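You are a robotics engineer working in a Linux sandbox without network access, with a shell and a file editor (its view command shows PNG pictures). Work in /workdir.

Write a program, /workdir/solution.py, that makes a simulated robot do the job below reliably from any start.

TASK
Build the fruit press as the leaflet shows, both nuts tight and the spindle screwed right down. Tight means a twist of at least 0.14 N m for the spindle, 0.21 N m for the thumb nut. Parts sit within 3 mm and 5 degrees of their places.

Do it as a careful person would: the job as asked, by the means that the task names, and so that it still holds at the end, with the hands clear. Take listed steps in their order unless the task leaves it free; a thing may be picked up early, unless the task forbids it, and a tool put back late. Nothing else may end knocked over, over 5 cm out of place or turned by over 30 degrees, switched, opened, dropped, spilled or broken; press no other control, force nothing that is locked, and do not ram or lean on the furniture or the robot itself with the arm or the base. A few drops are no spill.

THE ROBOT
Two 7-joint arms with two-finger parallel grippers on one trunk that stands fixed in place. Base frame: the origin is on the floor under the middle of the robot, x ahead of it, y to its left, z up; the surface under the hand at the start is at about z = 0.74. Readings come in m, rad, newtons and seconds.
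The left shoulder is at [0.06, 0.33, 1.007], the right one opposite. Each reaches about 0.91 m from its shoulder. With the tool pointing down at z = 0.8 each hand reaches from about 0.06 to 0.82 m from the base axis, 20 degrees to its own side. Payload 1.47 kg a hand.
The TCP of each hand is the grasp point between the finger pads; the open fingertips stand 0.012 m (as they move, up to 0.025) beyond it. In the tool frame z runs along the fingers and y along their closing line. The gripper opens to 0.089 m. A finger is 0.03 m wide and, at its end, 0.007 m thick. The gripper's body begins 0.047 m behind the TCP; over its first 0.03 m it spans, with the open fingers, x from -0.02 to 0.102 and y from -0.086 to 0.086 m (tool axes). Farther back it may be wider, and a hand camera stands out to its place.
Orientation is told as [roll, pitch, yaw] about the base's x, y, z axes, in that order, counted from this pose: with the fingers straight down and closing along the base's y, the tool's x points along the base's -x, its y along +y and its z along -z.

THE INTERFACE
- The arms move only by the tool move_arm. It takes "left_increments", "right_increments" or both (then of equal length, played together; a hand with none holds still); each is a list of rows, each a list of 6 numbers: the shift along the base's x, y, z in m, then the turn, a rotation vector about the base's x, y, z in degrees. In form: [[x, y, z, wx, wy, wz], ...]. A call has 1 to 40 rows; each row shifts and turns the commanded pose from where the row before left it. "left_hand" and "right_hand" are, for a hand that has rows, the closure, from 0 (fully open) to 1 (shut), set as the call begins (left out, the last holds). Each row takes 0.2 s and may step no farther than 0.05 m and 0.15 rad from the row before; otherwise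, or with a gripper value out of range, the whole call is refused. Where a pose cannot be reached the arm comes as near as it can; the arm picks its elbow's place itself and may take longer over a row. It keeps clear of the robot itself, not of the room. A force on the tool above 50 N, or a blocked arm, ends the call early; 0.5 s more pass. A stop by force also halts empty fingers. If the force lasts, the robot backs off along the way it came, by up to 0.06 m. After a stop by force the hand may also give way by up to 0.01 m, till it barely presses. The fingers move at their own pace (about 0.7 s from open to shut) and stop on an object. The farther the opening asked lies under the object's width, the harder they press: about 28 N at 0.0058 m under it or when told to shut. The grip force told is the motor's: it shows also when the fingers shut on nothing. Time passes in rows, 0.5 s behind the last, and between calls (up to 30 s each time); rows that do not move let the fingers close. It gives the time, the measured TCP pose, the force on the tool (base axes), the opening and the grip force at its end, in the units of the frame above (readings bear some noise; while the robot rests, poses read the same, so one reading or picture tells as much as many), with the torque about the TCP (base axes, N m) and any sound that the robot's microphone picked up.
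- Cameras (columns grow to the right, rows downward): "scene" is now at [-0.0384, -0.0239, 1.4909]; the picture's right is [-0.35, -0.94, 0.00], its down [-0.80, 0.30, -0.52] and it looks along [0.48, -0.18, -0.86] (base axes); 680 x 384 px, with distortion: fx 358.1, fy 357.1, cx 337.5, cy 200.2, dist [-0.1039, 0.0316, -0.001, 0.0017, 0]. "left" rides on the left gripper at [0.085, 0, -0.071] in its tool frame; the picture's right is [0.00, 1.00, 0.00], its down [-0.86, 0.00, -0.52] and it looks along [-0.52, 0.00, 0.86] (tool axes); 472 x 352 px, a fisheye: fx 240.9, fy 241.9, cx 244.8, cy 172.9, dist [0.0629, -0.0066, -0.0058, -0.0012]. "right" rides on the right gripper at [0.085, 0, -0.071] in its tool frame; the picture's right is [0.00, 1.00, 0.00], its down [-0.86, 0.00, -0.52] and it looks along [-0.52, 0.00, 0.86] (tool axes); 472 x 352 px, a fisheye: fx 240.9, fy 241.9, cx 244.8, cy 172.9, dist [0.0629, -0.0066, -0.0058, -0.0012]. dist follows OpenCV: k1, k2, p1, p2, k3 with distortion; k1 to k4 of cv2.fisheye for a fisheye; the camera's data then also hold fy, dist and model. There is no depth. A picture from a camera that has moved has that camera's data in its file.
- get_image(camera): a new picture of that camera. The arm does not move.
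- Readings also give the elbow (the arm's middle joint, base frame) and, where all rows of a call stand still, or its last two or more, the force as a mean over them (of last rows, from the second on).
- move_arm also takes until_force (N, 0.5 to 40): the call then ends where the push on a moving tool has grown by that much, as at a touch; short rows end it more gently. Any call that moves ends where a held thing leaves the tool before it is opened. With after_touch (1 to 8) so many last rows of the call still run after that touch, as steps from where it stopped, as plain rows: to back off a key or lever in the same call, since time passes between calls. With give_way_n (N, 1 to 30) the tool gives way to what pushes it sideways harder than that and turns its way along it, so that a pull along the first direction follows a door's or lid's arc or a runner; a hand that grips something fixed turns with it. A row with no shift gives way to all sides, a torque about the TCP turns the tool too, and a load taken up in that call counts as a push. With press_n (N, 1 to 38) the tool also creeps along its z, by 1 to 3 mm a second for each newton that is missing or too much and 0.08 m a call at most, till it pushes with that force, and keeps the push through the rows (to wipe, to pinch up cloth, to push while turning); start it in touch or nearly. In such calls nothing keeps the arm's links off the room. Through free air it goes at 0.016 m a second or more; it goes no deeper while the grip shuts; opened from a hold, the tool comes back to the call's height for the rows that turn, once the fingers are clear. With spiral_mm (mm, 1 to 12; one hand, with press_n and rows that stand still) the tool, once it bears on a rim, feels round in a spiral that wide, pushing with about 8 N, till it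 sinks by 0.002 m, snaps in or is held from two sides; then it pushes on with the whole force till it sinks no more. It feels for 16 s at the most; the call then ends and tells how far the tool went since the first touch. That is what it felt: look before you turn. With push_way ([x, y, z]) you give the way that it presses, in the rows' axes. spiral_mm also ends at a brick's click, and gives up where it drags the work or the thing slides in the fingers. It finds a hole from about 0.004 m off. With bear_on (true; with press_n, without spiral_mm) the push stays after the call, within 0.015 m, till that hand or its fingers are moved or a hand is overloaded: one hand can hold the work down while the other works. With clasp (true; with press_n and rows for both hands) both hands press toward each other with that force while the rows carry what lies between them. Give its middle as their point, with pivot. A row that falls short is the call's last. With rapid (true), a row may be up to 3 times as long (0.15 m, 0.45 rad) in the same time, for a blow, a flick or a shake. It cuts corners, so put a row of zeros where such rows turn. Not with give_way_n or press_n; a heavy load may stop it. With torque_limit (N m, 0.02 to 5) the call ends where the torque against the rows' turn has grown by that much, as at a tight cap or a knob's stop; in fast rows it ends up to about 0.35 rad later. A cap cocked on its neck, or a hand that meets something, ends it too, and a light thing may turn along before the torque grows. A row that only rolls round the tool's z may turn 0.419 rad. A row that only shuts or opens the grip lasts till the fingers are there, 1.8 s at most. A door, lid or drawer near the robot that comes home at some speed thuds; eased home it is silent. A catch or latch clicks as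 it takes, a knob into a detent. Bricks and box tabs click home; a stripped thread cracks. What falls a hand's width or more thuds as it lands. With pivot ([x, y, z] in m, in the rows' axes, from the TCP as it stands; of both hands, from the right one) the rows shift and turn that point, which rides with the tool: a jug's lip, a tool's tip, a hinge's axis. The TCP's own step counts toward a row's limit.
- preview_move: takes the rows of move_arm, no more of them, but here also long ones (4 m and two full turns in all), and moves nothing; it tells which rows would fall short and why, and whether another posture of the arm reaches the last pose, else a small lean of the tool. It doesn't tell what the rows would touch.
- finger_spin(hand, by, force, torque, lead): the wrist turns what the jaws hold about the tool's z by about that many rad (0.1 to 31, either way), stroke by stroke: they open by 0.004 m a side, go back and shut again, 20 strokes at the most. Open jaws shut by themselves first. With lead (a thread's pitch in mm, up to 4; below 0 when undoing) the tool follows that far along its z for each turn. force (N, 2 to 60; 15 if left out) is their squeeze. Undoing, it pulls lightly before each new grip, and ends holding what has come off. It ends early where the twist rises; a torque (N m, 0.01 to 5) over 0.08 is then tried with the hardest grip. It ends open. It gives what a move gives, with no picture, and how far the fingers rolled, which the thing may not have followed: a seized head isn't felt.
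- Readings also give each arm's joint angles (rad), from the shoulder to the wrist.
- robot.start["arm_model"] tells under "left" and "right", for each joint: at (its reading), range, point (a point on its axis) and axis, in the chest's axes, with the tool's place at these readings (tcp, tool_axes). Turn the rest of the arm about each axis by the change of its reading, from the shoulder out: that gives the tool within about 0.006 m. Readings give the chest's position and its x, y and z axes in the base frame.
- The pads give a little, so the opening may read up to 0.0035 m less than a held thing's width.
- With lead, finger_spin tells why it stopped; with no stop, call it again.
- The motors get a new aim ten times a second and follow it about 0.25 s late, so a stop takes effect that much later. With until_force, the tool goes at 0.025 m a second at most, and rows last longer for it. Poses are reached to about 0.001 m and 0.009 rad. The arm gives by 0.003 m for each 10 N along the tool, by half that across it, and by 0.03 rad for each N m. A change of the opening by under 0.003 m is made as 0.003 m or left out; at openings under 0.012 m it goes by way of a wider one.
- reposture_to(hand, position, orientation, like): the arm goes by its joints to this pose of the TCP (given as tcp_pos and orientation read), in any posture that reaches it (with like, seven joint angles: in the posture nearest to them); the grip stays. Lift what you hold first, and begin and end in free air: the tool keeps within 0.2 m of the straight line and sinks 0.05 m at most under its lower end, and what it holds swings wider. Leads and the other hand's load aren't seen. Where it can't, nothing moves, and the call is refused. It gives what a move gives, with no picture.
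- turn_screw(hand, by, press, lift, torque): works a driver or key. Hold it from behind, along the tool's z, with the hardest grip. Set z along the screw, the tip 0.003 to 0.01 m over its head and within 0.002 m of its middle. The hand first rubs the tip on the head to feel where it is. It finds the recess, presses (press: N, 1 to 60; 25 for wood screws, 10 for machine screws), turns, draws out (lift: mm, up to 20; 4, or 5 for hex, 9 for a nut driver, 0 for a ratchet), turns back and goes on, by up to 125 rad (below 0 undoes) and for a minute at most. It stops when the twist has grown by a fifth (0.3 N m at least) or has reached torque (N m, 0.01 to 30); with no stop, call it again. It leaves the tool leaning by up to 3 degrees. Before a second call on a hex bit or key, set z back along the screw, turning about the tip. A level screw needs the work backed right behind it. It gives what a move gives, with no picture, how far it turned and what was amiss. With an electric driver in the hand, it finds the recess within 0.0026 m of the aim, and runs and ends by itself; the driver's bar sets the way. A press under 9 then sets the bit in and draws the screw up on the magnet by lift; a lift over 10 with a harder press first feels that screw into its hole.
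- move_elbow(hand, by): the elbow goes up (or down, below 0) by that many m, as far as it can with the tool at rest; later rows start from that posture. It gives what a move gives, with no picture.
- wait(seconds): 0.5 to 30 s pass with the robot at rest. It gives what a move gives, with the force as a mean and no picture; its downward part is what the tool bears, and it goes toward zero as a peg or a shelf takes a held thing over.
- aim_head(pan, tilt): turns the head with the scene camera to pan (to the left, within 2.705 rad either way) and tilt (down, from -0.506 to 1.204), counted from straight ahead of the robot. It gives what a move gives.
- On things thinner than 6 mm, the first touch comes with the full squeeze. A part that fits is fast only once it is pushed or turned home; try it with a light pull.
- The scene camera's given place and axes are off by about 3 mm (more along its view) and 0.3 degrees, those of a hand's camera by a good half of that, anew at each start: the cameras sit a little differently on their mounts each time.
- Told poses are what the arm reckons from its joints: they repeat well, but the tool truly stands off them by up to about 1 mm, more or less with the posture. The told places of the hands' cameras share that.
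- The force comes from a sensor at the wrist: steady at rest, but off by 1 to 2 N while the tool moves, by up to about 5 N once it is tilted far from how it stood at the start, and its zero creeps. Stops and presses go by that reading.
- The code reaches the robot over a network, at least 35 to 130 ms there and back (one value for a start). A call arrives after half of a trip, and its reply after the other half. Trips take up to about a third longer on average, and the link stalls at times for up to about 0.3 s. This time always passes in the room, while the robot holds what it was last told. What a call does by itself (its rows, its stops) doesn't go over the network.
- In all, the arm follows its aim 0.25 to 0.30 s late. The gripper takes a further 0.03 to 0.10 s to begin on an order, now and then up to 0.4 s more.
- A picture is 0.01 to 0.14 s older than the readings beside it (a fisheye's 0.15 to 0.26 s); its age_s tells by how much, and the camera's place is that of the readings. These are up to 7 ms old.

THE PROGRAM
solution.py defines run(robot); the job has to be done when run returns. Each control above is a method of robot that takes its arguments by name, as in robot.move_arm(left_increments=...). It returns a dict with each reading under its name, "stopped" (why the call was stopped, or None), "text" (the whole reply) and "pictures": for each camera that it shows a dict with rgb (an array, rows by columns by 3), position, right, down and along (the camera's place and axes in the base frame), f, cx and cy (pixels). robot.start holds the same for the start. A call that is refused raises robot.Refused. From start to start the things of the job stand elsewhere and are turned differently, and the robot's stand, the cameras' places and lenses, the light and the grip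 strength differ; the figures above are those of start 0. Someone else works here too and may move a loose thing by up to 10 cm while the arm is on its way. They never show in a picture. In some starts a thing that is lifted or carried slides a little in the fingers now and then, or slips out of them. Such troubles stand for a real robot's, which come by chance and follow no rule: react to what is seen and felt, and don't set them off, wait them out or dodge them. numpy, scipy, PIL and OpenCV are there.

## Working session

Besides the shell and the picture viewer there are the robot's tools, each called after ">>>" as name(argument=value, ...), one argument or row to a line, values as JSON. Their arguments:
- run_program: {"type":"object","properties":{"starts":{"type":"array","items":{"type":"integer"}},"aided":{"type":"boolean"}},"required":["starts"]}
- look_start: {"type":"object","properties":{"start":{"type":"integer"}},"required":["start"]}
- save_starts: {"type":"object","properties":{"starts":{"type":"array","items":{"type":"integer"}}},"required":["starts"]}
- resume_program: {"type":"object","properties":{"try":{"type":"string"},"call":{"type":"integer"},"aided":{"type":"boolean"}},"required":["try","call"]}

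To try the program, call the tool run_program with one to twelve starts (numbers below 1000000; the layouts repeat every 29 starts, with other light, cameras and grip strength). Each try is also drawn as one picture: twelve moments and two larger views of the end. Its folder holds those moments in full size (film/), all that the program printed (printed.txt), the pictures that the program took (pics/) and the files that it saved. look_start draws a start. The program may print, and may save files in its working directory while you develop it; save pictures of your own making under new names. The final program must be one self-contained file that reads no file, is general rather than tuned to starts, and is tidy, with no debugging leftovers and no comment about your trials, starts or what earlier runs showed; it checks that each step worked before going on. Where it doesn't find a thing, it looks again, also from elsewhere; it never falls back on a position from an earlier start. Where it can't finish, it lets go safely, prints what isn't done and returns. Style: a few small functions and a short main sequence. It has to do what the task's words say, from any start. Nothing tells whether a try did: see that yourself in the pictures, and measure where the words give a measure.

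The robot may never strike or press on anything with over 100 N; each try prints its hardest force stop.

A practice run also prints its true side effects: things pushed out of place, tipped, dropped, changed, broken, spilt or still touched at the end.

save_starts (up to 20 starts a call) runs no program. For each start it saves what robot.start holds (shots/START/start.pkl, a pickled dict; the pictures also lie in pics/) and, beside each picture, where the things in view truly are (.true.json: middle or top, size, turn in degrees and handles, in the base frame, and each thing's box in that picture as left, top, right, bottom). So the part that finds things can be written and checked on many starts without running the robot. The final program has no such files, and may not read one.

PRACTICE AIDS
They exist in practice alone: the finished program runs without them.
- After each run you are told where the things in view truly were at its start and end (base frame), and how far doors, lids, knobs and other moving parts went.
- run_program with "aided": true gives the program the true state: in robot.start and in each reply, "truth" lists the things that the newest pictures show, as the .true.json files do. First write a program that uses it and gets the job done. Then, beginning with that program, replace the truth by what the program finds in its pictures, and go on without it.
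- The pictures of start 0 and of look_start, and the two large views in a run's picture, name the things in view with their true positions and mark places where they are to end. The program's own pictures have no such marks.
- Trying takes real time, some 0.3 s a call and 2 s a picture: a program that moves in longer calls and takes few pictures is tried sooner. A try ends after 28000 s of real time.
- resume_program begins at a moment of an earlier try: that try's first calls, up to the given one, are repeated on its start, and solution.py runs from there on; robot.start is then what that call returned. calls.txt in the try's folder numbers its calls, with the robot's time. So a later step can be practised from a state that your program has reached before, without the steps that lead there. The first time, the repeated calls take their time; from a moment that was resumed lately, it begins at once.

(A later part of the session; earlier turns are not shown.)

```bash
cd /workdir; grep -n "PLAN crossbar" runs/033_start81/log.txt | head; sed -n "$(grep -n 'PLAN crossbar' runs/033_start81/log.txt | head -1 | cut -d: -f1),\$p" runs/033_start81/log.txt | cut -c1-220 | head -90; ls runs/033_start81 runs/033_start81/film
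```

```text
153: 481   829s PLAN crossbar base [  0.   0. 184.] r x-25 z3 lean-15 c0.9 tw79/80 st0.14
170: 555   953s PLAN crossbar base [  0.   0. 184.] r x25 z3 lean15 c0.9 tw-59/67 st0.45
 481   829s PLAN crossbar base [  0.   0. 184.] r x-25 z3 lean-15 c0.9 tw79/80 st0.14
 484   842s hover crossbar 0.77 [-0.34  0.38  0.  ] [ 0.    0.   -0.06]
 489   849s gripped 0.44 32.00 [-0.6 -1.2 -0.1]
 496   859s in hand crossbar 0.43 foot [ 0.07 -0.27 -1.78] [ 0.01  0.32 -0.14] 
 500   869s anchor 0.42 [ 0.3   0.08 -0.07] [ 0.    0.   -0.02]
 505   876s mouth [-0.44 -0.05 -2.33] [ 0.1  -0.38 -0.25] [-0.3 -0.6 -1.7]
 506   882s felt [-1.64 -1.25 -6.83] [-0.1 -1.5 -1.2] stopped in row 2 (right hand): it sank and bears again, or is held from two sides; the commanded pose is now the measured one ['right_moment: [-0.16, 0.04, 0.02]', 't
 507   883s touch [-1.74 -1.55 -4.23] [ 0.3 -0.9 -3. ] 32.00 -2.63
 511   886s sits crossbar 0.21 [ 1.5  -0.32 -3.96] [-0.57  0.07  0.11]
 519   898s sits crossbar 0.15 [ 0.4   0.03 -1.36] [-0.34 -0.39  0.07]
crossbar: it is not as it was left
 525   908s lies at crossbar 0.14 [ 0.42 -0.57 -0.58] [ 0.1  -0.24  0.06]
 527   912s found crossbar 0.50+0.37 [ 519.9 -190.1  748. ] t0 0.52+0.35 [ 528.67 -202.2   748.  ] t0
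 535   924s found crossbar 0.67+0.33 [ 528.02 -199.47  748.  ] t0 0.61+0.30 [ 540.53 -216.33  748.  ] t0
 547   938s found crossbar 0.81+0.34 [ 523.16 -194.35  748.  ] t0 0.72+0.26 [ 535.38 -209.29  748.  ] t0
 549   944s found crossbar 0.86+0.39 [ 528.46 -198.13  748.  ] t0 0.80+0.38 [ 518.45 -185.31  748.  ] t0
 555   953s found crossbar 0.87+0.30 [ 527.9  -199.77  748.  ] t0 0.81+0.29 [ 517.46 -186.29  748.  ] t0
 555   953s PLAN crossbar base [  0.   0. 184.] r x25 z3 lean15 c0.9 tw-59/67 st0.45
 558   967s hover crossbar 0.36 [ 1.07 -0.12  0.  ] [ 0.    0.   -0.46]
 564   974s gripped 0.99 16.00 [ 1.4 -2.   2. ]
crossbar: the grip has failed
 574   990s lies at crossbar 0.14 [ 0.12 -0.77  0.37] [ 0.34  0.14 -0.06]
 576   994s found crossbar 0.67+0.29 [ 526.52 -200.15  748.  ] t0 0.63+0.28 [ 514.87 -185.79  748.  ] t0
 582  1003s found crossbar 0.67+0.27 [ 526.46 -207.91  748.  ] t0 0.63+0.28 [ 512.34 -189.29  748.  ] t0
 596  1021s found crossbar 0.72+0.33 [ 519.67 -197.17  748.  ] t0 0.67+0.28 [ 531.84 -212.92  748.  ] t0
 598  1026s found crossbar 0.64+0.30 [ 526.28 -200.85  748.  ] t0 0.61+0.27 [ 515.02 -186.15  748.  ] t0
 604  1035s found crossbar 0.66+0.29 [ 527.15 -209.09  748.  ] t0 0.62+0.29 [ 511.89 -189.06  748.  ] t0
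 606  1040s found crossbar 0.63+0.28 [ 524.92 -200.12  748.  ] t0 0.61+0.28 [ 515.76 -185.12  748.  ] t0
 612  1049s found crossbar 0.66+0.24 [ 526.43 -207.8   748.  ] t0 0.62+0.25 [ 511.03 -188.35  748.  ] t0
 626  1067s found crossbar 0.75+0.32 [ 522.78 -201.2   748.  ] t0 0.70+0.29 [ 531.07 -211.96  748.  ] t0
 628  1073s found crossbar 0.63+0.29 [ 527.34 -199.49  748.  ] t0 0.61+0.28 [ 517.13 -187.84  748.  ] t0
 638  1088s found crossbar 0.66+0.27 [ 527.28 -208.61  748.  ] t0 0.62+0.28 [ 518.16 -196.88  748.  ] t0
 640  1094s found crossbar 0.64+0.27 [ 526.4  -202.88  748.  ] t0 0.62+0.24 [ 512.07 -185.87  748.  ] t0
 646  1103s found crossbar 0.66+0.26 [ 527.12 -208.74  748.  ] t0 0.63+0.29 [ 519.22 -198.32  748.  ] t0
crossbar: it is lost
 648  1108s found crossbar 0.49+0.44 [ 525.83 -203.48  748.  ] t0 0.45+0.38 [ 538.32 -220.85  748.  ] t0
 656  1119s found crossbar 0.58+0.29 [ 528.27 -207.13  748.  ] t0 0.52+0.25 [ 540.43 -224.08  748.  ] t0
 668  1134s found crossbar 0.72+0.33 [ 519.84 -197.15  748.  ] t0 0.67+0.28 [ 531.84 -212.32  748.  ] t0
 670  1139s found crossbar 0.64+0.30 [ 527.56 -200.92  748.  ] t0 0.61+0.27 [ 515.87 -186.32  748.  ] t0
 676  1148s found crossbar 0.66+0.28 [ 527.42 -209.08  748.  ] t0 0.62+0.27 [ 512.3  -189.23  748.  ] t0
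 678  1153s found crossbar 0.63+0.28 [ 526.75 -197.94  748.  ] t0 0.62+0.28 [ 515.4  -183.89  748.  ] t0
 686  1166s found crossbar 0.63+0.27 [ 519.13 -198.39  748.  ] t0 0.66+0.24 [ 527.92 -209.58  748.  ] t0
 698  1180s found crossbar 0.74+0.32 [ 523.33 -202.83  748.  ] t0 0.69+0.27 [ 535.32 -218.16  748.  ] t0
 700  1186s found crossbar 0.64+0.28 [ 527.49 -199.67  748.  ] t0 0.62+0.28 [ 515.16 -185.38  748.  ] t0
 708  1198s found crossbar 0.66+0.26 [ 525.6  -206.29  748.  ] t0 0.62+0.28 [ 512.99 -189.58  748.  ] t0
 710  1203s found crossbar 0.64+0.29 [ 526.09 -199.03  748.  ] t0 0.61+0.28 [ 513.86 -184.03  748.  ] t0
 716  1212s found crossbar 0.67+0.24 [ 524.96 -206.67  748.  ] t0 0.62+0.26 [ 509.93 -187.86  748.  ] t0
crossbar: it is lost
 718  1217s found crossbar 0.49+0.48 [ 525.32 -203.11  748.  ] t0 0.44+0.39 [ 537.19 -219.66  748.  ] t0
 726  1228s found crossbar 0.58+0.31 [ 526.01 -203.87  748.  ] t0 0.52+0.25 [ 538.38 -221.19  748.  ] t0
 738  1243s found crossbar 0.71+0.34 [ 519.48 -197.02  748.  ] t0 0.65+0.29 [ 532.18 -213.3   748.  ] t0
 740  1249s found crossbar 0.61+0.37 [ 512.49 -188.25  748.  ] t0 0.65+0.30 [ 527.62 -200.25  748.  ] t0
 746  1258s found crossbar 0.66+0.26 [ 527.62 -208.64  748.  ] t0 0.62+0.27 [ 512.72 -188.97  748.  ] t0
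 748  1262s found crossbar 0.64+0.27 [ 525.12 -201.61  748.  ] t0 0.61+0.26 [ 511.49 -185.71  748.  ] t0
 756  1274s found crossbar 0.62+0.28 [ 518.67 -198.52  748.  ] t0 0.66+0.24 [ 526.3  -208.32  748.  ] t0
 768  1289s found crossbar 0.75+0.31 [ 522.61 -201.99  748.  ] t0 0.70+0.29 [ 530.64 -212.17  748.  ] t0
 770  1295s found crossbar 0.64+0.28 [ 527.24 -200.19  748.  ] t0 0.61+0.26 [ 517.56 -186.56  748.  ] t0
 780  1310s found crossbar 0.67+0.26 [ 524.01 -204.07  748.  ] t0 0.63+0.28 [ 513.44 -190.01  748.  ] t0
 784  1316s found crossbar 0.64+0.28 [ 525.79 -200.27  748.  ] t0 0.62+0.28 [ 514.94 -183.93  748.  ] t0
 790  1325s found crossbar 0.67+0.25 [ 525.05 -206.71  748.  ] t0 0.62+0.26 [ 510.53 -188.25  748.  ] t0
crossbar: it is lost
 794  1332s found crossbar 0.48+0.47 [ 525.78 -203.46  748.  ] t0 0.44+0.40 [ 537.74 -220.14  748.  ] t0
 800  1341s found crossbar 0.57+0.29 [ 525.75 -203.46  748.  ] t0 0.52+0.24 [ 538.24 -220.87  748.  ] t0
 812  1355s found crossbar 0.72+0.33 [ 519.95 -197.55  748.  ] t0 0.66+0.27 [ 531.76 -212.83  748.  ] t0
 814  1360s found crossbar 0.64+0.26 [ 531.91 -206.91  748.  ] t0 0.62+0.27 [ 516.11 -186.05  748.  ] t0
 820  1370s found crossbar 0.67+0.28 [ 527.62 -209.1   748.  ] t0 0.63+0.27 [ 512.37 -189.1   748.  ] t0
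 822  1375s found crossbar 0.63+0.30 [ 526.05 -199.12  748.  ] t0 0.61+0.28 [ 513.65 -183.94  748.  ] t0
 830  1387s found crossbar 0.66+0.25 [ 526.23 -208.06  748.  ] t0 0.62+0.28 [ 517.07 -196.2   748.  ] t0
 842  1401s found crossbar 0.74+0.33 [ 523.11 -202.96  748.  ] t0 0.69+0.30 [ 530.44 -212.09  748.  ] t0
 844  1407s found crossbar 0.63+0.27 [ 527.32 -199.82  748.  ] t0 0.61+0.28 [ 515.05 -185.08  748.  ] t0
 854  1422s found crossbar 0.65+0.26 [ 527.45 -209.    748.  ] t0 0.62+0.28 [ 511.07 -187.27  748.  ] t0
 856  1427s found crossbar 0.64+0.30 [ 525.63 -198.82  748.  ] t0 0.62+0.29 [ 514.1  -184.66  748.  ] t0
 862  1436s found crossbar 0.67+0.25 [ 525.03 -206.42  748.  ] t0 0.63+0.26 [ 511.39 -189.06  748.  ] t0
crossbar: it is lost
 864  1441s found crossbar 0.49+0.47 [ 525.53 -203.09  748.  ] t0 0.45+0.38 [ 538.01 -220.43  748.  ] t0
 872  1452s found crossbar 0.58+0.29 [ 529.19 -208.22  748.  ] t0 0.52+0.24 [ 539.54 -222.69  748.  ] t0
 884  1468s found crossbar 0.72+0.34 [ 519.93 -197.29  748.  ] t0 0.67+0.26 [ 531.61 -212.56  748.  ] t0
 886  1473s found crossbar 0.64+0.32 [ 527.06 -200.03  748.  ] t0 0.63+0.28 [ 515.44 -185.81  748.  ] t0
 892  1482s found crossbar 0.66+0.26 [ 527.61 -209.09  748.  ] t0 0.62+0.25 [ 511.88 -188.52  748.  ] t0
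 894  1486s found crossbar 0.63+0.26 [ 524.71 -200.4   748.  ] t0 0.60+0.27 [ 514.23 -183.68  748.  ] t0
 902  1499s found crossbar 0.66+0.25 [ 527.21 -208.97  748.  ] t0 0.62+0.27 [ 518.88 -198.6   748.  ] t0
 914  1513s found crossbar 0.74+0.33 [ 524.16 -202.93  748.  ] t0 0.69+0.27 [ 535.44 -217.78  748.  ] t0
 916  1519s found crossbar 0.64+0.31 [ 526.81 -199.57  748.  ] t0 0.63+0.28 [ 515.74 -184.62  748.  ] t0
 924  1531s found crossbar 0.66+0.26 [ 523.59 -203.32  748.  ] t0 0.62+0.27 [ 511.66 -187.66  748.  ] t0
 926  1536s found crossbar 0.63+0.30 [ 525.6  -199.02  748.  ] t0 0.61+0.26 [ 512.09 -184.3   748.  ] t0
 932  1545s found crossbar 0.66+0.25 [ 526.01 -207.33  748.  ] t0 0.62+0.26 [ 512.14 -189.06  748.  ] t0
crossbar: it is lost
 936  1552s found crossbar 0.48+0.48 [ 526.18 -203.67  748.  ] t0 0.44+0.39 [ 537.91 -220.07  748.  ] t0
 942  1561s found crossbar 0.57+0.32 [ 526.17 -203.8   748.  ] t0 0.52+0.25 [ 538.88 -221.59  748.  ] t0
 954  1576s found crossbar 0.72+0.34 [ 520.   -196.91  748.  ] t0 0.67+0.27 [ 532.22 -212.41  748.  ] t0
runs/033_start81:
calls.txt
film
film.png
fits.pkl
log.txt
pics
printed.txt
solution.py
state_black_hoop.pkl
state_block.pkl
state_plate.pkl
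state_red_hoop.pkl
state_staves.pkl
state_survey.pkl
trace.txt
v

runs/033_start81/film:
00_0s.png
01_35s.png
02_121s.png
03_172s.png
04_248s.png
05_393s.png
06_542s.png
07_835s.png
08_980s.png
09_1153s.png
10_1423s.png
11_1662s.png
```

```bash
cd /workdir; cat src/look.py src/parts.py
```

```text
# ---------------------------------------------------------------- looking about

STATIONS = (0.36, 45), (0.60, 42), (0.56, 8), (0.56, -26), (0.34, -38), (0.30, 2)


def rise(bench, hand, load=None, height=0.0):
    """The poses that take a hand straight up, above everything and to a height."""
    foot = hand.pose
    heights = np.linspace(0, max(bench.sky(foot, load)[2, 3], height) - foot[2, 3], 5)[1:]
    return [shifted(foot, z=z) for z in heights if z > MM]


def travel(bench, hand, pose, load=None, opening=None):
    """Up, across above everything, and gently down to a pose."""
    if hand is not bench.busy:
        park(bench)
    height = max(bench.sky(end, load)[2, 3] for end in (hand.pose, pose))
    if not load and (hand is not bench.busy or hand.contorted()):
        height += 0.05
        hand.move(*rise(bench, hand, height=height))
        hand.reposture(hand.within_reach(shifted(pose, z=height - pose[2, 3])))
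    bench.busy = hand
    above, (sky, *down) = hand.within_reach(shifted(pose, z=height - pose[2, 3])), bench.descent(hand, pose, load)
    hand.move(*rise(bench, hand, load, height), above, sky, pace=1 if load else 1.5, opening=opening)
    if down and hand.creep(*down, force=8) > 5 * MM:
        raise Trouble("something is in the way")


def park(bench):
    hand = bench.busy
    with contextlib.suppress(Trouble):
        hand.move(*rise(bench, hand, height=bench.sky(hand.pose)[2, 3] + 0.05))
    hand.reposture(aimed((0.24, hand.sign * 0.63, 1.1), hand.sign * 60))


def look_at(bench, hand, target, turn=0, lean=-18, close=False):
    """A view of a point from above everything or from close by, turned and leaning as far as the arm allows."""
    for low, share in itertools.product((close, False), (1, 0.7, 0.4, 0)):
        tool = aimed((0, 0, 0), bearing_of(target - hand.shoulder) + share * turn, share * lean)
        sight, camera = apply(tool, (-0.31, 0, 0.95)), apply(tool, (0.085, 0, -0.071))
        height = target[2] + 0.09 if low else bench.sky(tool)[2, 3] + 0.01
        pose = hand.within_reach(frame(target - camera + sight * (height + camera[2] - target[2]) / sight[2]) @ tool)
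        if strain(hand, pose) < np.inf and all(bench.room(hand, step, FULL_OPENING) > 15 * MM for step in bench.descent(hand, pose)):
            with contextlib.suppress(Trouble):
                travel(bench, hand, pose, opening=FULL_OPENING)
            break
    return hand.look()


def look_around(bench, hand, target, close=False):
    return [look_at(bench, hand, target, turn, lean, close) for turn, lean in ((0, -25), (-80, 0), (80, 0))]


def sweep(bench, turn=0):
    hand, views = bench.right, []
    for radius, heading in STATIONS:
        pose = aimed(hand.shoulder * (1, 1, 0) + around(radius, heading, 1.07), heading + turn, -18)
        travel(bench, hand, pose, opening=FULL_OPENING)
        views.append(hand.look())
    return views


def calibrate(bench, hand):
    """Learn how the hand's camera truly sits, and where the base stands as this arm reckons it."""
    base = bench.base
    views = [look_at(bench, hand, apply(base.pose, (0, 0, 0.05)), turn, lean)
             for turn, lean in ((0, -18), (-85, -10), (-85, -35), (0, 10), (85, -35), (85, -10))]
    pose = shifted(base.pose, z=TABLE_Z - base.pose[2, 3])
    for _ in range(2):
        mount, guess = views[0].mount, pose
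        values, match = adjust(views, BASE, lambda view, v: (nudged(guess, v, guess), view.told @ nudged(mount, v[6:], np.eye(4))),
                               (5, 5, 0.7, 0, 0, 2, 2, 2, 3, 0.3, 0.3, 0.3), bench.bodies(base), np.zeros(12), (6, 4, 3, 2, 1.5, 1.5))
        pose, hand.mount = nudged(guess, values, guess), nudged(mount, values[6:], np.eye(4))
        for view in views:
            view.mount = hand.mount
    log("calibrated", hand.side, match, hand.mount[:3, 3] / MM, turn_of(hand.mount), pose[:3, 3], turn_of(pose))
    hand.base = pose


def refit(bench, thing, views, pose, spread):
    """Fit a resting thing from a guess of its pose, with a spread along and about the robot's axes."""
    shape, others = bench.looks(thing)
    pose, match = fit(views, shape, pose, others, spread, inverse(pose) @ frame((pose @ thing.middle)[:3, 3]), reaches=(6, 4, 3, 2, 1.5, 1.5))
    sunk = max(TABLE_Z - apply(pose, shape.points)[:, 2].min(), min(-gap(shape, pose, others), 2.5 * MM), 0) if spread[2] else 0
    return shifted(pose, z=sunk), match


def sightings(bench, thing, views, near=None):
    """Where a thing seems to be, near a point or anywhere, as (score, pose) pairs, the likeliest first."""
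    (shape, others), found = bench.looks(thing), []
    area = bench.area if near is None else np.clip(near[:2] + np.c_[[-1, 1]] * (0.12 + 1.7 * shape.radius), *bench.area)
    kin = [body for body in others if body[0] is shape]
    masked = kin if shape is STAVE else [body for body in others if body[0] is not HOLDER]
    for rest in thing.rests:
        round_, extent = thing.period < 90 and abs(rest[2, 2]) > 0.999, np.abs(apply(rest, shape.points)[:, :2]).max()
        yaws = [0] if round_ else np.arange(0, thing.period if rest is UPRIGHT else 360, np.degrees(5 * MM / extent))
        spread = (3, 3, 0, 0, 0, 3 * (not round_)) if rest is UPRIGHT or round_ else (3, 3, 4, 5, 5, 5) if shape is STAVE else (3, 3, 2, 3, 3, 3)
        for score, guess in search(views, shape, thing.colour, rest, yaws, *area, masked, count=2):
            pose, match = refit(bench, thing, views, guess, spread)
            unlikely = gap(shape, pose, kin) < -3.5 * MM or shape is NUT and score < 0.65
            found.append((min(score, 1) + match - unlikely, pose, score, match))
    found.sort(key=lambda sighting: -sighting[0])
    log("found", thing.name, *(f"{s:.2f}+{m:.2f} {(p @ thing.middle)[:3, 3] * 1000} t{180 - tilt_of(p):.0f}" for _, p, s, m in found[:2]))
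    return [sighting[:2] for sighting in found]


def survey(bench):
    views = sweep(bench)
    bench.leaflet.pose = leaflet_foot(views, (0.45, -0.92), (1.3, 0.5))
    bench.base.pose = sightings(bench, bench.base, views)[0][1]
    calibrate(bench, bench.right)
    bench.base.pose = bench.right.base
    for view in views:
        view.mount = bench.right.mount
    for thing in bench.things[2:]:
        if thing not in bench.staves:
            bench.put(thing, sightings(bench, thing, views)[0][1])
    save(bench, "survey")


def block_pose(bench, pose):
    """The block's pose, or that with its ends swapped: whichever lays its socket where the pictures show one."""
    hand, poses, views = bench.right, (pose, pose @ flipped(BLOCK)), []
    for end in poses:
        turn = wrapped(bearing_of(-end[:3, 2]) - bearing_of(end[:3, 3] - hand.shoulder))
        views += [look_at(bench, hand, end[:3, 3], turn * (tilt_of(end) > 45), 20)] if tilt_of(end) < 135 else []
    matches = [fit(views, SOCKET, end, [(BLOCK, end), *bench.bodies(bench.block)], (1.5, 1.5, 2, 0, 0, 0))[1] for end in poses]
    log("socket", *matches)
    return poses[np.argmax([match or 0.4 for match in matches])]


def nut_pose(bench, nut, pose, views):
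    """How a nut rests where it was seen: its silhouette tells if and how it lies, its boss if it stands on its head."""
    middle = apply(pose, NUT.middle)[:2]
    grid = table_grid(middle - 0.024, middle + 0.024, 0.5 * MM)
    brass = top_view(views, [view.clear(bench.bodies(nut)) for view in views], grid + (0, 0, 13 * MM), BRASS)[0] > 0.6
    if not brass.any():
        return pose

    def overlap(guess):
        inside = NUT.distance(apply(inverse(guess), grid + (0, 0, 9 * MM))) < 0.5 * MM
        return (inside & brass).sum() / (inside | brass).sum()

    spot = frame(grid[brass].mean(0))
    lying = max((spot @ yawed(yaw) @ shifted(FALLEN_NUT[1], y=MM) for yaw in range(0, 360, 5)), key=overlap)
    boss = fit(views, BOSS, spot @ FALLEN_NUT[0], bench.bodies(nut), (0.5, 0.5, 0.5, 0, 0, 0), reaches=(2, 1.5))[1]
    log("nut", overlap(lying), overlap(lying @ flipped(NUT)), overlap(spot), bearing_of(lying[:3, 2]), boss)
    return lying if overlap(lying) > overlap(spot) else spot @ FALLEN_NUT[0] if boss > 0.3 else spot


def locate(bench, thing, near):
    """Find a thing, first near a point and then anywhere on the table."""

    def hints():
        yield near
        for turn in (0, 70):
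            yield from ((pose @ thing.middle)[:3, 3] for _, pose in sightings(bench, thing, sweep(bench, turn))[:3])

    hand, enough = bench.right, 1.35 if thing.shape is STAVE else 1
    for hint in hints():
        views = [look_at(bench, hand, hint)]
        score, pose = sightings(bench, thing, views, hint)[0]
        if bench.mishaps or score < 1.3 or tilt_of(pose) < 179.9 or np.linalg.norm((pose[:3, 3] - hint)[:2]) > 0.03:
            hint = (pose @ thing.middle)[:3, 3] if score > enough else hint
            views += look_around(bench, hand, hint, close=thing.shape is NUT and score > enough)
            score, pose = sightings(bench, thing, views, hint)[0]
        if score > enough:
            if len(views) > 1 and thing.shape in (BLOCK, NUT):
                pose = block_pose(bench, pose) if thing is bench.block else nut_pose(bench, thing, pose, views)
            return bench.put(thing, pose)
    raise Trouble(f"the {thing.name} is nowhere to be seen")


# ---------------------------------------------------------------- the kit

TABLE_Z = 0.74
BASE = Shape(*both(lambda s: Solid((100, 40), (0, 7), (0, s * 94, 0))),
             *both(lambda s: Solid((40, 24), (7, 32), (0, s * 100, 0))),
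             Solid((30, 22), (28, 37), (-101, 0, 0), seen=False),
             Solid(176, (30, 46)), Solid(168, (34, 47), hole=True),
             Solid(136, (34, 50)), Solid(90, (34, 50), hole=True),
             *[Solid((12.6, 22.6), (34, 50), around(55, a), (0, 0, a), hole=True) for a in range(0, 360, 30)],
             *both(lambda s: Solid(14, (32, 184), (0, s * 100, 0))),
             *both(lambda s: Solid(7, (184, 214), (0, s * 100, 0))))
PLATE = Shape(Solid(87.5, (0, 14.5)), Solid(24, (14, 42)))
BLOCK = Shape(Solid(44, (0, 131)), Solid(25, (-1, 29), hole=True, seen=False))
SOCKET = Shape(Solid(25, (-0.5, 0)))
STAVE_SIZES = ((22, 12), (3, 107)), ((19, 9), (0, 110))
STAVE = Shape(*[Solid(*sizes) for sizes in STAVE_SIZES])
LUGS = both(lambda s: Solid((20, 14), (2, 18), (s * 74, 0, 0)))
BLACK_HOOP = Shape(*LUGS, Solid(134, (0, 18)), Solid(126, (0, 18), hole=True), Solid(126, (-30, 50), hole=True, seen=False))
RED_HOOP = Shape(*LUGS, Solid(132, (0, 21)), Solid(126, (0, 18), hole=True), Solid(100, (17, 21), hole=True),
                 Solid(100, (-30, 50), hole=True, seen=False))
BAR = Shape(Solid((232, 32), (0, 16)), Solid(14.5, (0, 16), hole=True),
            *both(lambda s: Solid(8.4, (0, 16), (s * 100, 0, 0), hole=True)))
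NUT = Shape(Solid(18, (0, 6), seen=False), Solid(18, (0, 0.1)), Solid(28, (6, 18)), Solid(8, (0, 18), hole=True))
BOSS = Shape(Solid(18, (-0.5, 0)))
SPINDLE = Shape(Solid(13.2, (0, 48)), Solid(24.3, (47.5, 66)), Solid(20.5, (47.5, 68)),
                Solid(13.6, (-45, 45), (0, 0, 57.5), (0, 90, 0)))
HOLDER = Shape(Solid((70, 60), (0, 30)), Solid(15, (4, 30), hole=True))
POCKETS = [frame((x * MM, y * MM, 6 * MM)) for x in range(-85, 86, 34) for y in (-36, 36)]
RACK = Shape(Solid((223, 118), (0, 17)), *[Solid((23, 13), (0, 11), p[:3, 3] / MM, hole=True) for p in POCKETS])
LEAFLET = Shape(Solid((60, 450), (0, 370), (26, 0, -15), (0, 30, 0)))


def flipped(shape):
    """The turn that stands a shape on its head."""
    return frame((0, 0, shape.low[2] + shape.high[2]), (180, 0, 0))


def resting(shape, tilt, roll=0, z=0):
    """A shape rolled about its z and tipped over, its middle over the origin and its lowest point at z mm."""
    pose = frame(turn=(tilt, 0, 0)) @ frame(-shape.middle, (0, 0, roll))
    return shifted(pose, z=z * MM - apply(pose, shape.points)[:, 2].min())


FALLEN_BLOCK = [resting(BLOCK, tilt) for tilt in (90, 75)]
FALLEN_NUT = [resting(NUT, tilt) for tilt in (180, 90)]
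FALLEN_STAVE = [resting(STAVE, tilt, roll, z) for tilt, z in ((90, 0), (90, 18), (90, 50), (77, 0), (66, 0)) for roll in (0, 90)]
FALLEN_STAVE += [resting(STAVE, tilt, 0, z) for tilt, z in ((0, 6), (0, 18), (0, 34), (13, 6), (13, 42), (50, 15))]
LYING_SPINDLE = [frame((0, 0, 12.5 * MM), (-84, 0, 0)) @ frame((0, 0, -58 * MM), (0, 0, roll)) for roll in (-6, 6)]

# Bounds of redness, blueness and brightness, counted from the table's.
RED = (0.3, 3), (-0.6, 1), (-3, 1)
HANDLE = (0.22, 3), (-0.8, 0.2), (-3, 1)
BLACK = (-1, -0.08), (0.08, 2), (-3, -0.2)
STEEL = (-1, -0.08), (0.12, 2), (-0.3, 3)
PAPER = (-1, -0.08), (0.12, 2), (0.2, 3)
BRASS = (-0.05, 0.3), (-3, -0.3), (-1, 3)
DARK_WOOD = (0.06, 0.3), (-0.45, -0.06), (-1, 0.4)
PALE_WOOD = (0, 0.25), (-0.45, -0.06), (-0.3, 1)
BRIGHT_WOOD = (-0.05, 0.08), (-0.35, -0.04), (0.12, 1)
```

View /workdir/runs/033_start81/film.png

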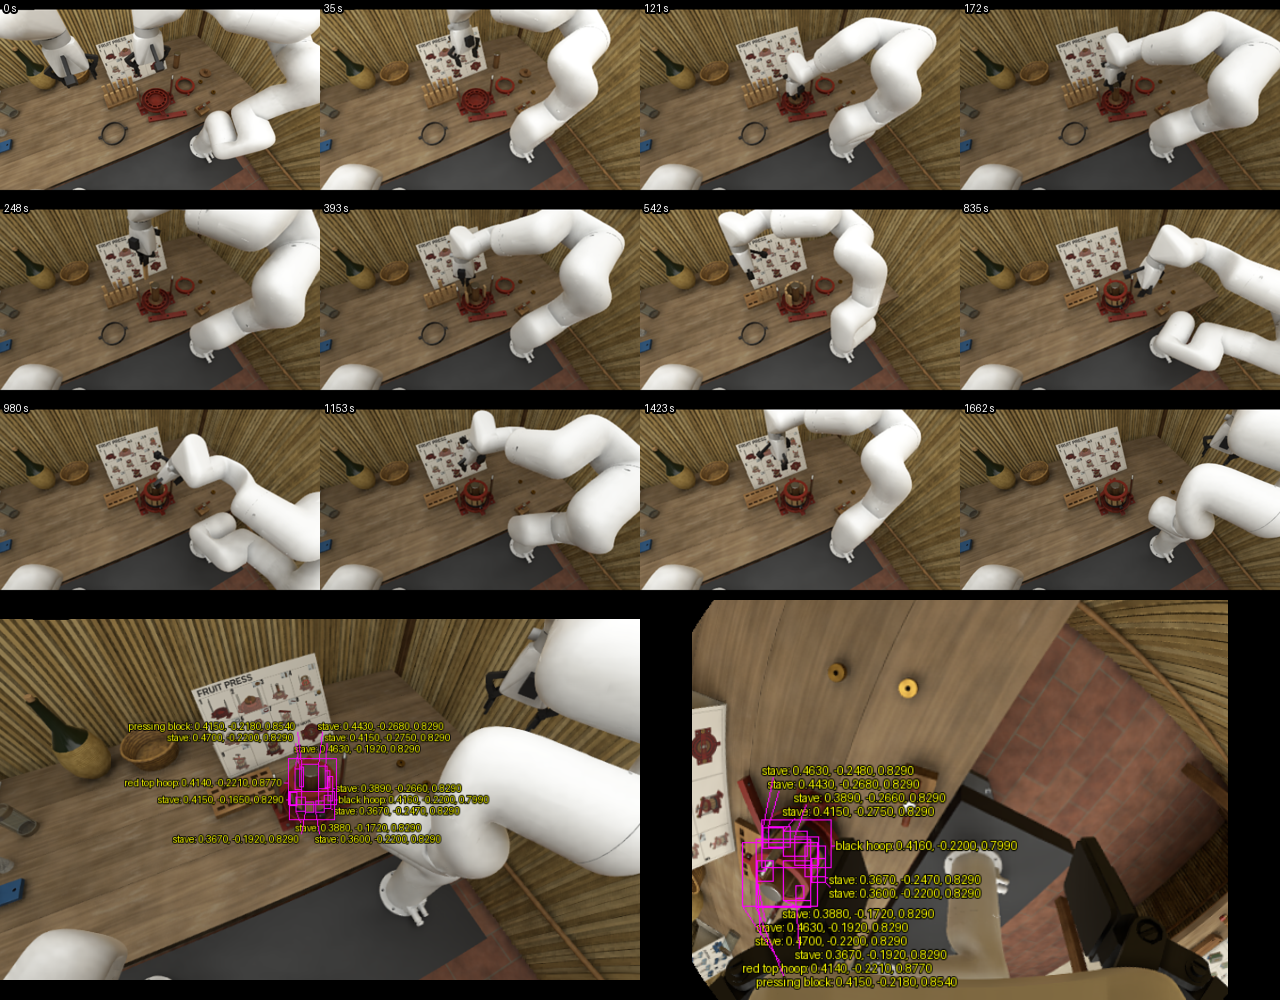

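```bash
cd /workdir; ls runs/033_start81/v | wc -l; ls runs/033_start81/v | head; ls runs/033_start81/pics | awk -F_ '$1>=490 && $1<=570' | tr '\n' ' '; cat dev/fits.py; sed -n 490,525p runs/033_start81/calls.txt | cut -c1-200
```

```text
336
10.pkl
1000.pkl
1004.pkl
105.pkl
107.pkl
109.pkl
113.pkl
12.pkl
120.pkl
123.pkl
493_right.json 493_right.png 495_right.json 495_right.png 499_right.json 499_right.png 508_right.json 508_right.png 510_right.json 510_right.png 512_right.json 512_right.png 516_right.json 516_right.png 526_right.json 526_right.png 528_right.json 528_right.png 532_right.json 532_right.png 540_right.json 540_right.png 542_right.json 542_right.png 544_right.json 544_right.png 548_right.json 548_right.png 560_right.json 560_right.png 564_right.json 564_right.png 566_right.json 566_right.png 568_right.json 568_right.png 570_right.json 570_right.png """usage: fits.py run cols size sel...   sel = view numbers (all fits of that view) ; rN = raw view"""
import sys; sys.path.insert(0,'/workdir/dev')
from common import *
def rundir(r): return sorted(glob.glob(f'/workdir/runs/{r}*'))[0]
def getview(run,n,mount=None):
    d=pickle.load(open(f'{rundir(run)}/v/{n}.pkl','rb')); v=View(d['pic'],d['mount'] if mount is None else mount,[(gripper(round(d['width'],3)),d['tool'])]); v.tool=d['tool']; v.n=n; v.width=d['width']; return v
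def fits(run):
    out=[]
    with open(f'{rundir(run)}/fits.pkl','rb') as f:
        while True:
            try: out.append(pickle.load(f))
            except EOFError: return out
def others(f): return [(globals()[s],p) for s,p in f['others']]
if __name__=='__main__':
    run,cols,size=sys.argv[1],int(sys.argv[2]),int(sys.argv[3]); ims=[]; F=fits(run)
    for a in sys.argv[4:]:
        if a[0]=='r':
            a,_,box=a.partition(':'); box=list(map(int,box.split(','))) if box else None
            ims.append(draw(getview(run,int(a[1:])),[],size=size,name=a,box=box)); continue
        for f in F:
            if f['views']==[int(a)]:
                ims.append(draw(getview(run,int(a),f['mount']),[(globals()[f['shape']],f['pose'])],others(f),size=size,name=f"{a} {f['shape']} {f['match']:.2f}",step=3*MM))
    mont(ims,cols)
490 854.2 s move_arm
491 856.0 s move_arm
492 856.1 s get_image
493 857.1 s move_arm
494 857.2 s get_image
495 859.0 s move_arm
496 859.0 s get_image
497 862.2 s move_arm
498 867.0 s move_arm
499 869.2 s move_arm
500 869.3 s get_image
501 870.7 s move_arm
502 871.7 s move_arm
503 872.7 s move_arm
504 873.7 s move_arm
505 875.7 s move_arm
506 882.0 s move_arm
507 882.8 s move_arm
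508 883.8 s move_arm
509 885.2 s move_arm
510 886.4 s move_arm
511 886.4 s get_image
512 888.1 s move_arm
513 890.0 s reposture_to
514 891.2 s move_arm
515 891.2 s get_image
516 894.1 s move_arm
517 894.1 s get_image
518 897.7 s move_arm
519 897.8 s get_image
520 901.4 s move_arm
521 901.4 s get_image
522 904.2 s move_arm
523 904.3 s get_image
524 907.9 s move_arm
525 908.0 s get_image
```

```bash
cd /workdir; ls runs/033_start81/v | sed 's/.pkl//' | sort -n | awk '$1>=480 && $1<=570' | tr '\n' ' '; python dev/fits.py 033_start81 3 420 r484 r492 r494 r496 r500 r511 r515 r517 r519; sed -n 480,512p runs/033_start81/trace.txt | cut -c1-260
```

```text
481 484 492 494 496 500 511 515 517 519 521 523 525 527 529 531 535 537 539 541 543 545 547 549 551 553 555 558 568 570 480 829.4 move_arm {'right_increments': 8, 'rapid': True, 'right_hand': 0.0} -> [0.2899, -0.2457, 1.0055] O[0.005, 0.128, -2.789] F[0.3, 0.1, 0.3] M[-0.01, 0.06, 0.01] w0.0887 q[0.244, -0.974, 0.079, 2.693, 0.07, 1.295, -0.073]  [("right joints allow a turn ab
481 829.4 get_image {'camera': 'right'} -> None ONone FNone MNone wNone qNone  [('taken', '')]
482 834.6 move_arm {'right_increments': 8, 'rapid': True, 'right_hand': 0.48198198198198205} -> [0.2869, -0.2874, 0.9964] O[-0.004, 0.26, -1.796] F[0.4, -0.7, 0.4] M[0.09, 0.08, 0.04] w0.046 q[0.487, -1.07, -0.394, 2.723, -0.117, 1.333, -1.058]  [("right joint
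483 842.4 move_arm {'right_increments': 36, 'until_force': 8} -> [0.2857, -0.2871, 0.8246] O[-0.005, 0.26, -1.796] F[0.1, -0.6, -0.1] M[0.1, 0.03, 0.02] w0.046 q[0.419, -0.794, -0.627, 3.108, -0.272, 0.702, -1.197]  [("right joints allow a turn about the tool'
484 842.4 get_image {'camera': 'right'} -> None ONone FNone MNone wNone qNone  [('taken', '')]
485 843.5 move_arm {'right_increments': 2, 'rapid': False} -> [0.2889, -0.2806, 0.7977] O[0.007, 0.267, -1.794] F[0.4, -0.6, 0.1] M[0.08, 0.07, 0.03] w0.0465 q[0.489, -0.637, -0.688, 3.135, -0.26, 0.501, -1.223]  [("right joints allow a turn about the tool's z
486 844.5 move_arm {'right_increments': 2, 'rapid': False} -> [0.287, -0.2796, 0.7976] O[-0.003, 0.26, -1.805] F[0.6, -1.0, -0.3] M[0.16, 0.1, 0.04] w0.0465 q[0.487, -0.639, -0.675, 3.135, -0.257, 0.513, -1.204]  [("right joints allow a turn about the tool's z
487 845.5 move_arm {'right_increments': 2, 'rapid': False} -> [0.288, -0.2802, 0.7977] O[-0.003, 0.26, -1.798] F[0.2, -0.9, 0.0] M[0.14, 0.05, 0.02] w0.0465 q[0.494, -0.634, -0.682, 3.128, -0.257, 0.513, -1.215]  [("right joints allow a turn about the tool's z
488 847.3 move_arm {'right_increments': 6, 'until_force': 4} -> [0.2897, -0.2734, 0.7708] O[0.004, 0.258, -1.796] F[0.1, -0.5, 0.2] M[0.07, 0.02, 0.03] w0.0465 q[0.642, -0.45, -0.778, 3.14, -0.192, 0.3, -1.255]  [("right joints allow a turn about the tool's z 
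489 848.8 move_arm {'right_increments': 1, 'right_hand': 1.0} -> [0.2898, -0.2736, 0.7708] O[0.002, 0.258, -1.794] F[-0.6, -1.2, -0.1] M[0.33, -0.06, 0.11] w0.032 q[0.644, -0.45, -0.782, 3.138, -0.19, 0.302, -1.258]  [("right joints allow a turn about the tool
490 854.2 move_arm {'right_increments': 18, 'rapid': False} -> [0.2643, -0.2724, 1.0934] O[0.0, 0.264, -1.796] F[0.5, -0.4, -3.1] M[-0.2, 0.16, 0.03] w0.032 q[0.986, -1.216, -0.44, 2.447, -0.271, 1.639, -0.62]  [("right joints allow a turn about the tool's z o
491 856.0 move_arm {'right_increments': 6, 'rapid': False} -> [0.4165, -0.2497, 1.0932] O[0.006, 0.265, -1.571] F[-0.1, -1.0, -2.7] M[-0.15, 0.0, 0.0] w0.032 q[1.323, -0.796, -0.85, 2.103, -0.353, 1.464, -0.958]  [("right joints allow a turn about the tool's z
492 856.0 get_image {'camera': 'right'} -> None ONone FNone MNone wNone qNone  [('taken', '')]
493 857.1 move_arm {'right_increments': 2, 'rapid': False} -> [0.3848, -0.2344, 1.0932] O[0.003, 0.267, -1.571] F[0.1, -0.8, -2.6] M[-0.19, 0.02, 0.01] w0.032 q[1.272, -0.848, -0.752, 2.187, -0.333, 1.466, -0.895]  [("right joints allow a turn about the tool's
494 857.1 get_image {'camera': 'right'} -> None ONone FNone MNone wNone qNone  [('taken', '')]
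495 859.0 move_arm {'right_increments': 2, 'rapid': False} -> [0.396, -0.2768, 1.0935] O[0.004, 0.266, -1.571] F[0.0, -0.9, -2.9] M[-0.17, 0.02, 0.01] w0.032 q[1.25, -0.885, -0.805, 2.149, -0.379, 1.52, -0.967]  [("right joints allow a turn about the tool's z 
496 859.0 get_image {'camera': 'right'} -> None ONone FNone MNone wNone qNone  [('taken', '')]
497 862.2 move_arm {'right_increments': 6, 'rapid': False} -> [0.4154, -0.2499, 1.0958] O[0.003, 0.267, -1.571] F[-0.2, -0.6, -3.0] M[-0.2, -0.01, -0.01] w0.032 q[1.319, -0.796, -0.845, 2.098, -0.349, 1.47, -0.958]  [("right joints allow a turn about the tool'
498 867.0 move_arm {'right_increments': 20, 'until_force': 8} -> [0.4154, -0.25, 1.0098] O[0.0, 0.269, -1.564] F[-0.1, -0.7, -2.7] M[-0.2, 0.01, 0.01] w0.032 q[1.297, -0.833, -0.953, 2.325, -0.431, 1.265, -0.976]  [("right joints allow a turn about the tool's 
499 869.2 move_arm {'right_increments': 4, 'until_force': 4} -> [0.4159, -0.2513, 0.9939] O[-0.002, 0.26, -1.573] F[-0.3, -0.6, -2.9] M[-0.22, -0.04, -0.01] w0.032 q[1.29, -0.822, -0.976, 2.36, -0.447, 1.225, -0.976]  [("right joints allow a turn about the too
500 869.2 get_image {'camera': 'right'} -> None ONone FNone MNone wNone qNone  [('taken', '')]
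501 870.7 move_arm {'right_increments': 2, 'rapid': False} -> [0.4165, -0.2507, 0.9897] O[-0.002, 0.271, -1.564] F[0.2, -0.7, -2.7] M[-0.21, 0.04, 0.01] w0.032 q[1.297, -0.826, -0.991, 2.367, -0.449, 1.213, -0.988]  [("right joints allow a turn about the tool'
502 871.7 move_arm {'right_increments': 2, 'rapid': False} -> [0.4154, -0.2502, 0.9887] O[0.0, 0.269, -1.571] F[-0.1, -0.7, -3.3] M[-0.17, -0.01, 0.0] w0.032 q[1.288, -0.827, -0.984, 2.375, -0.45, 1.204, -0.977]  [("right joints allow a turn about the tool's z
503 872.7 move_arm {'right_increments': 2, 'rapid': False} -> [0.417, -0.2496, 0.9888] O[0.0, 0.269, -1.572] F[-0.1, -0.7, -2.9] M[-0.19, -0.01, 0.0] w0.032 q[1.3, -0.831, -0.991, 2.37, -0.457, 1.208, -0.97]  [("right joints allow a turn about the tool's z of"
504 873.7 move_arm {'right_increments': 2, 'rapid': False} -> [0.4157, -0.2499, 0.989] O[0.004, 0.269, -1.562] F[-0.1, -0.7, -2.9] M[-0.18, -0.01, 0.0] w0.032 q[1.295, -0.836, -0.988, 2.375, -0.461, 1.21, -0.977]  [("right joints allow a turn about the tool's 
505 875.7 move_arm {'right_increments': 8, 'until_force': 3} -> [0.4156, -0.2503, 0.9827] O[0.007, 0.269, -1.571] F[-0.3, -0.6, -1.7] M[-0.04, 0.01, 0.02] w0.032 q[1.288, -0.833, -0.993, 2.393, -0.466, 1.187, -0.972] stopped in row 7 (right hand): the force on
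506 882.0 move_arm {'right_increments': 2, 'press_n': 9, 'spiral_mm': 3.5, 'push_way': [0, 0, -1]} -> [0.4144, -0.2515, 0.9482] O[0.007, 0.417, -1.581] F[-0.1, -1.5, -1.2] M[-0.16, 0.04, 0.02] w0.032 q[1.264, -0.911, -1.121, 2.496, -0.464, 1.04, -1.045] stoppe
507 882.8 move_arm {'right_increments': 1, 'until_force': 8} -> [0.4143, -0.2518, 0.9508] O[0.009, 0.416, -1.583] F[0.3, -0.9, -3.0] M[-0.16, 0.07, 0.03] w0.032 q[1.262, -0.911, -1.114, 2.491, -0.463, 1.045, -1.044]  [("right joints allow a turn about the tool
508 883.8 move_arm {'right_increments': 2, 'rapid': False} -> [0.4149, -0.2515, 0.9525] O[0.008, 0.415, -1.581] F[0.3, -1.1, -3.1] M[-0.13, 0.05, 0.03] w0.032 q[1.264, -0.911, -1.11, 2.487, -0.459, 1.049, -1.042]  [("right joints allow a turn about the tool's 
509 885.2 move_arm {'right_increments': 1, 'right_hand': 0.5945945945945946} -> [0.415, -0.2515, 0.9525] O[0.008, 0.417, -1.581] F[0.9, -1.2, 0.0] M[0.17, 0.07, 0.03] w0.0355 q[1.264, -0.911, -1.11, 2.487, -0.459, 1.049, -1.044]  [("right joints allow a turn a
510 886.4 move_arm {'right_increments': 3, 'rapid': False} -> [0.4143, -0.2515, 0.9929] O[0.008, 0.417, -1.581] F[0.5, -1.2, 0.0] M[0.17, 0.09, 0.04] w0.0355 q[1.251, -0.918, -1.021, 2.41, -0.403, 1.152, -1.028]  [("right joints allow a turn about the tool's z
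511 886.4 get_image {'camera': 'right'} -> None ONone FNone MNone wNone qNone  [('taken', '')]
512 888.1 move_arm {'right_increments': 5, 'rapid': False} -> [0.4145, -0.2512, 1.0581] O[0.008, 0.415, -1.581] F[0.4, -1.3, -0.1] M[0.18, 0.07, 0.04] w0.0355 q[1.272, -0.909, -0.918, 2.255, -0.335, 1.311, -0.997]  [("right joints allow a turn about the tool's
```

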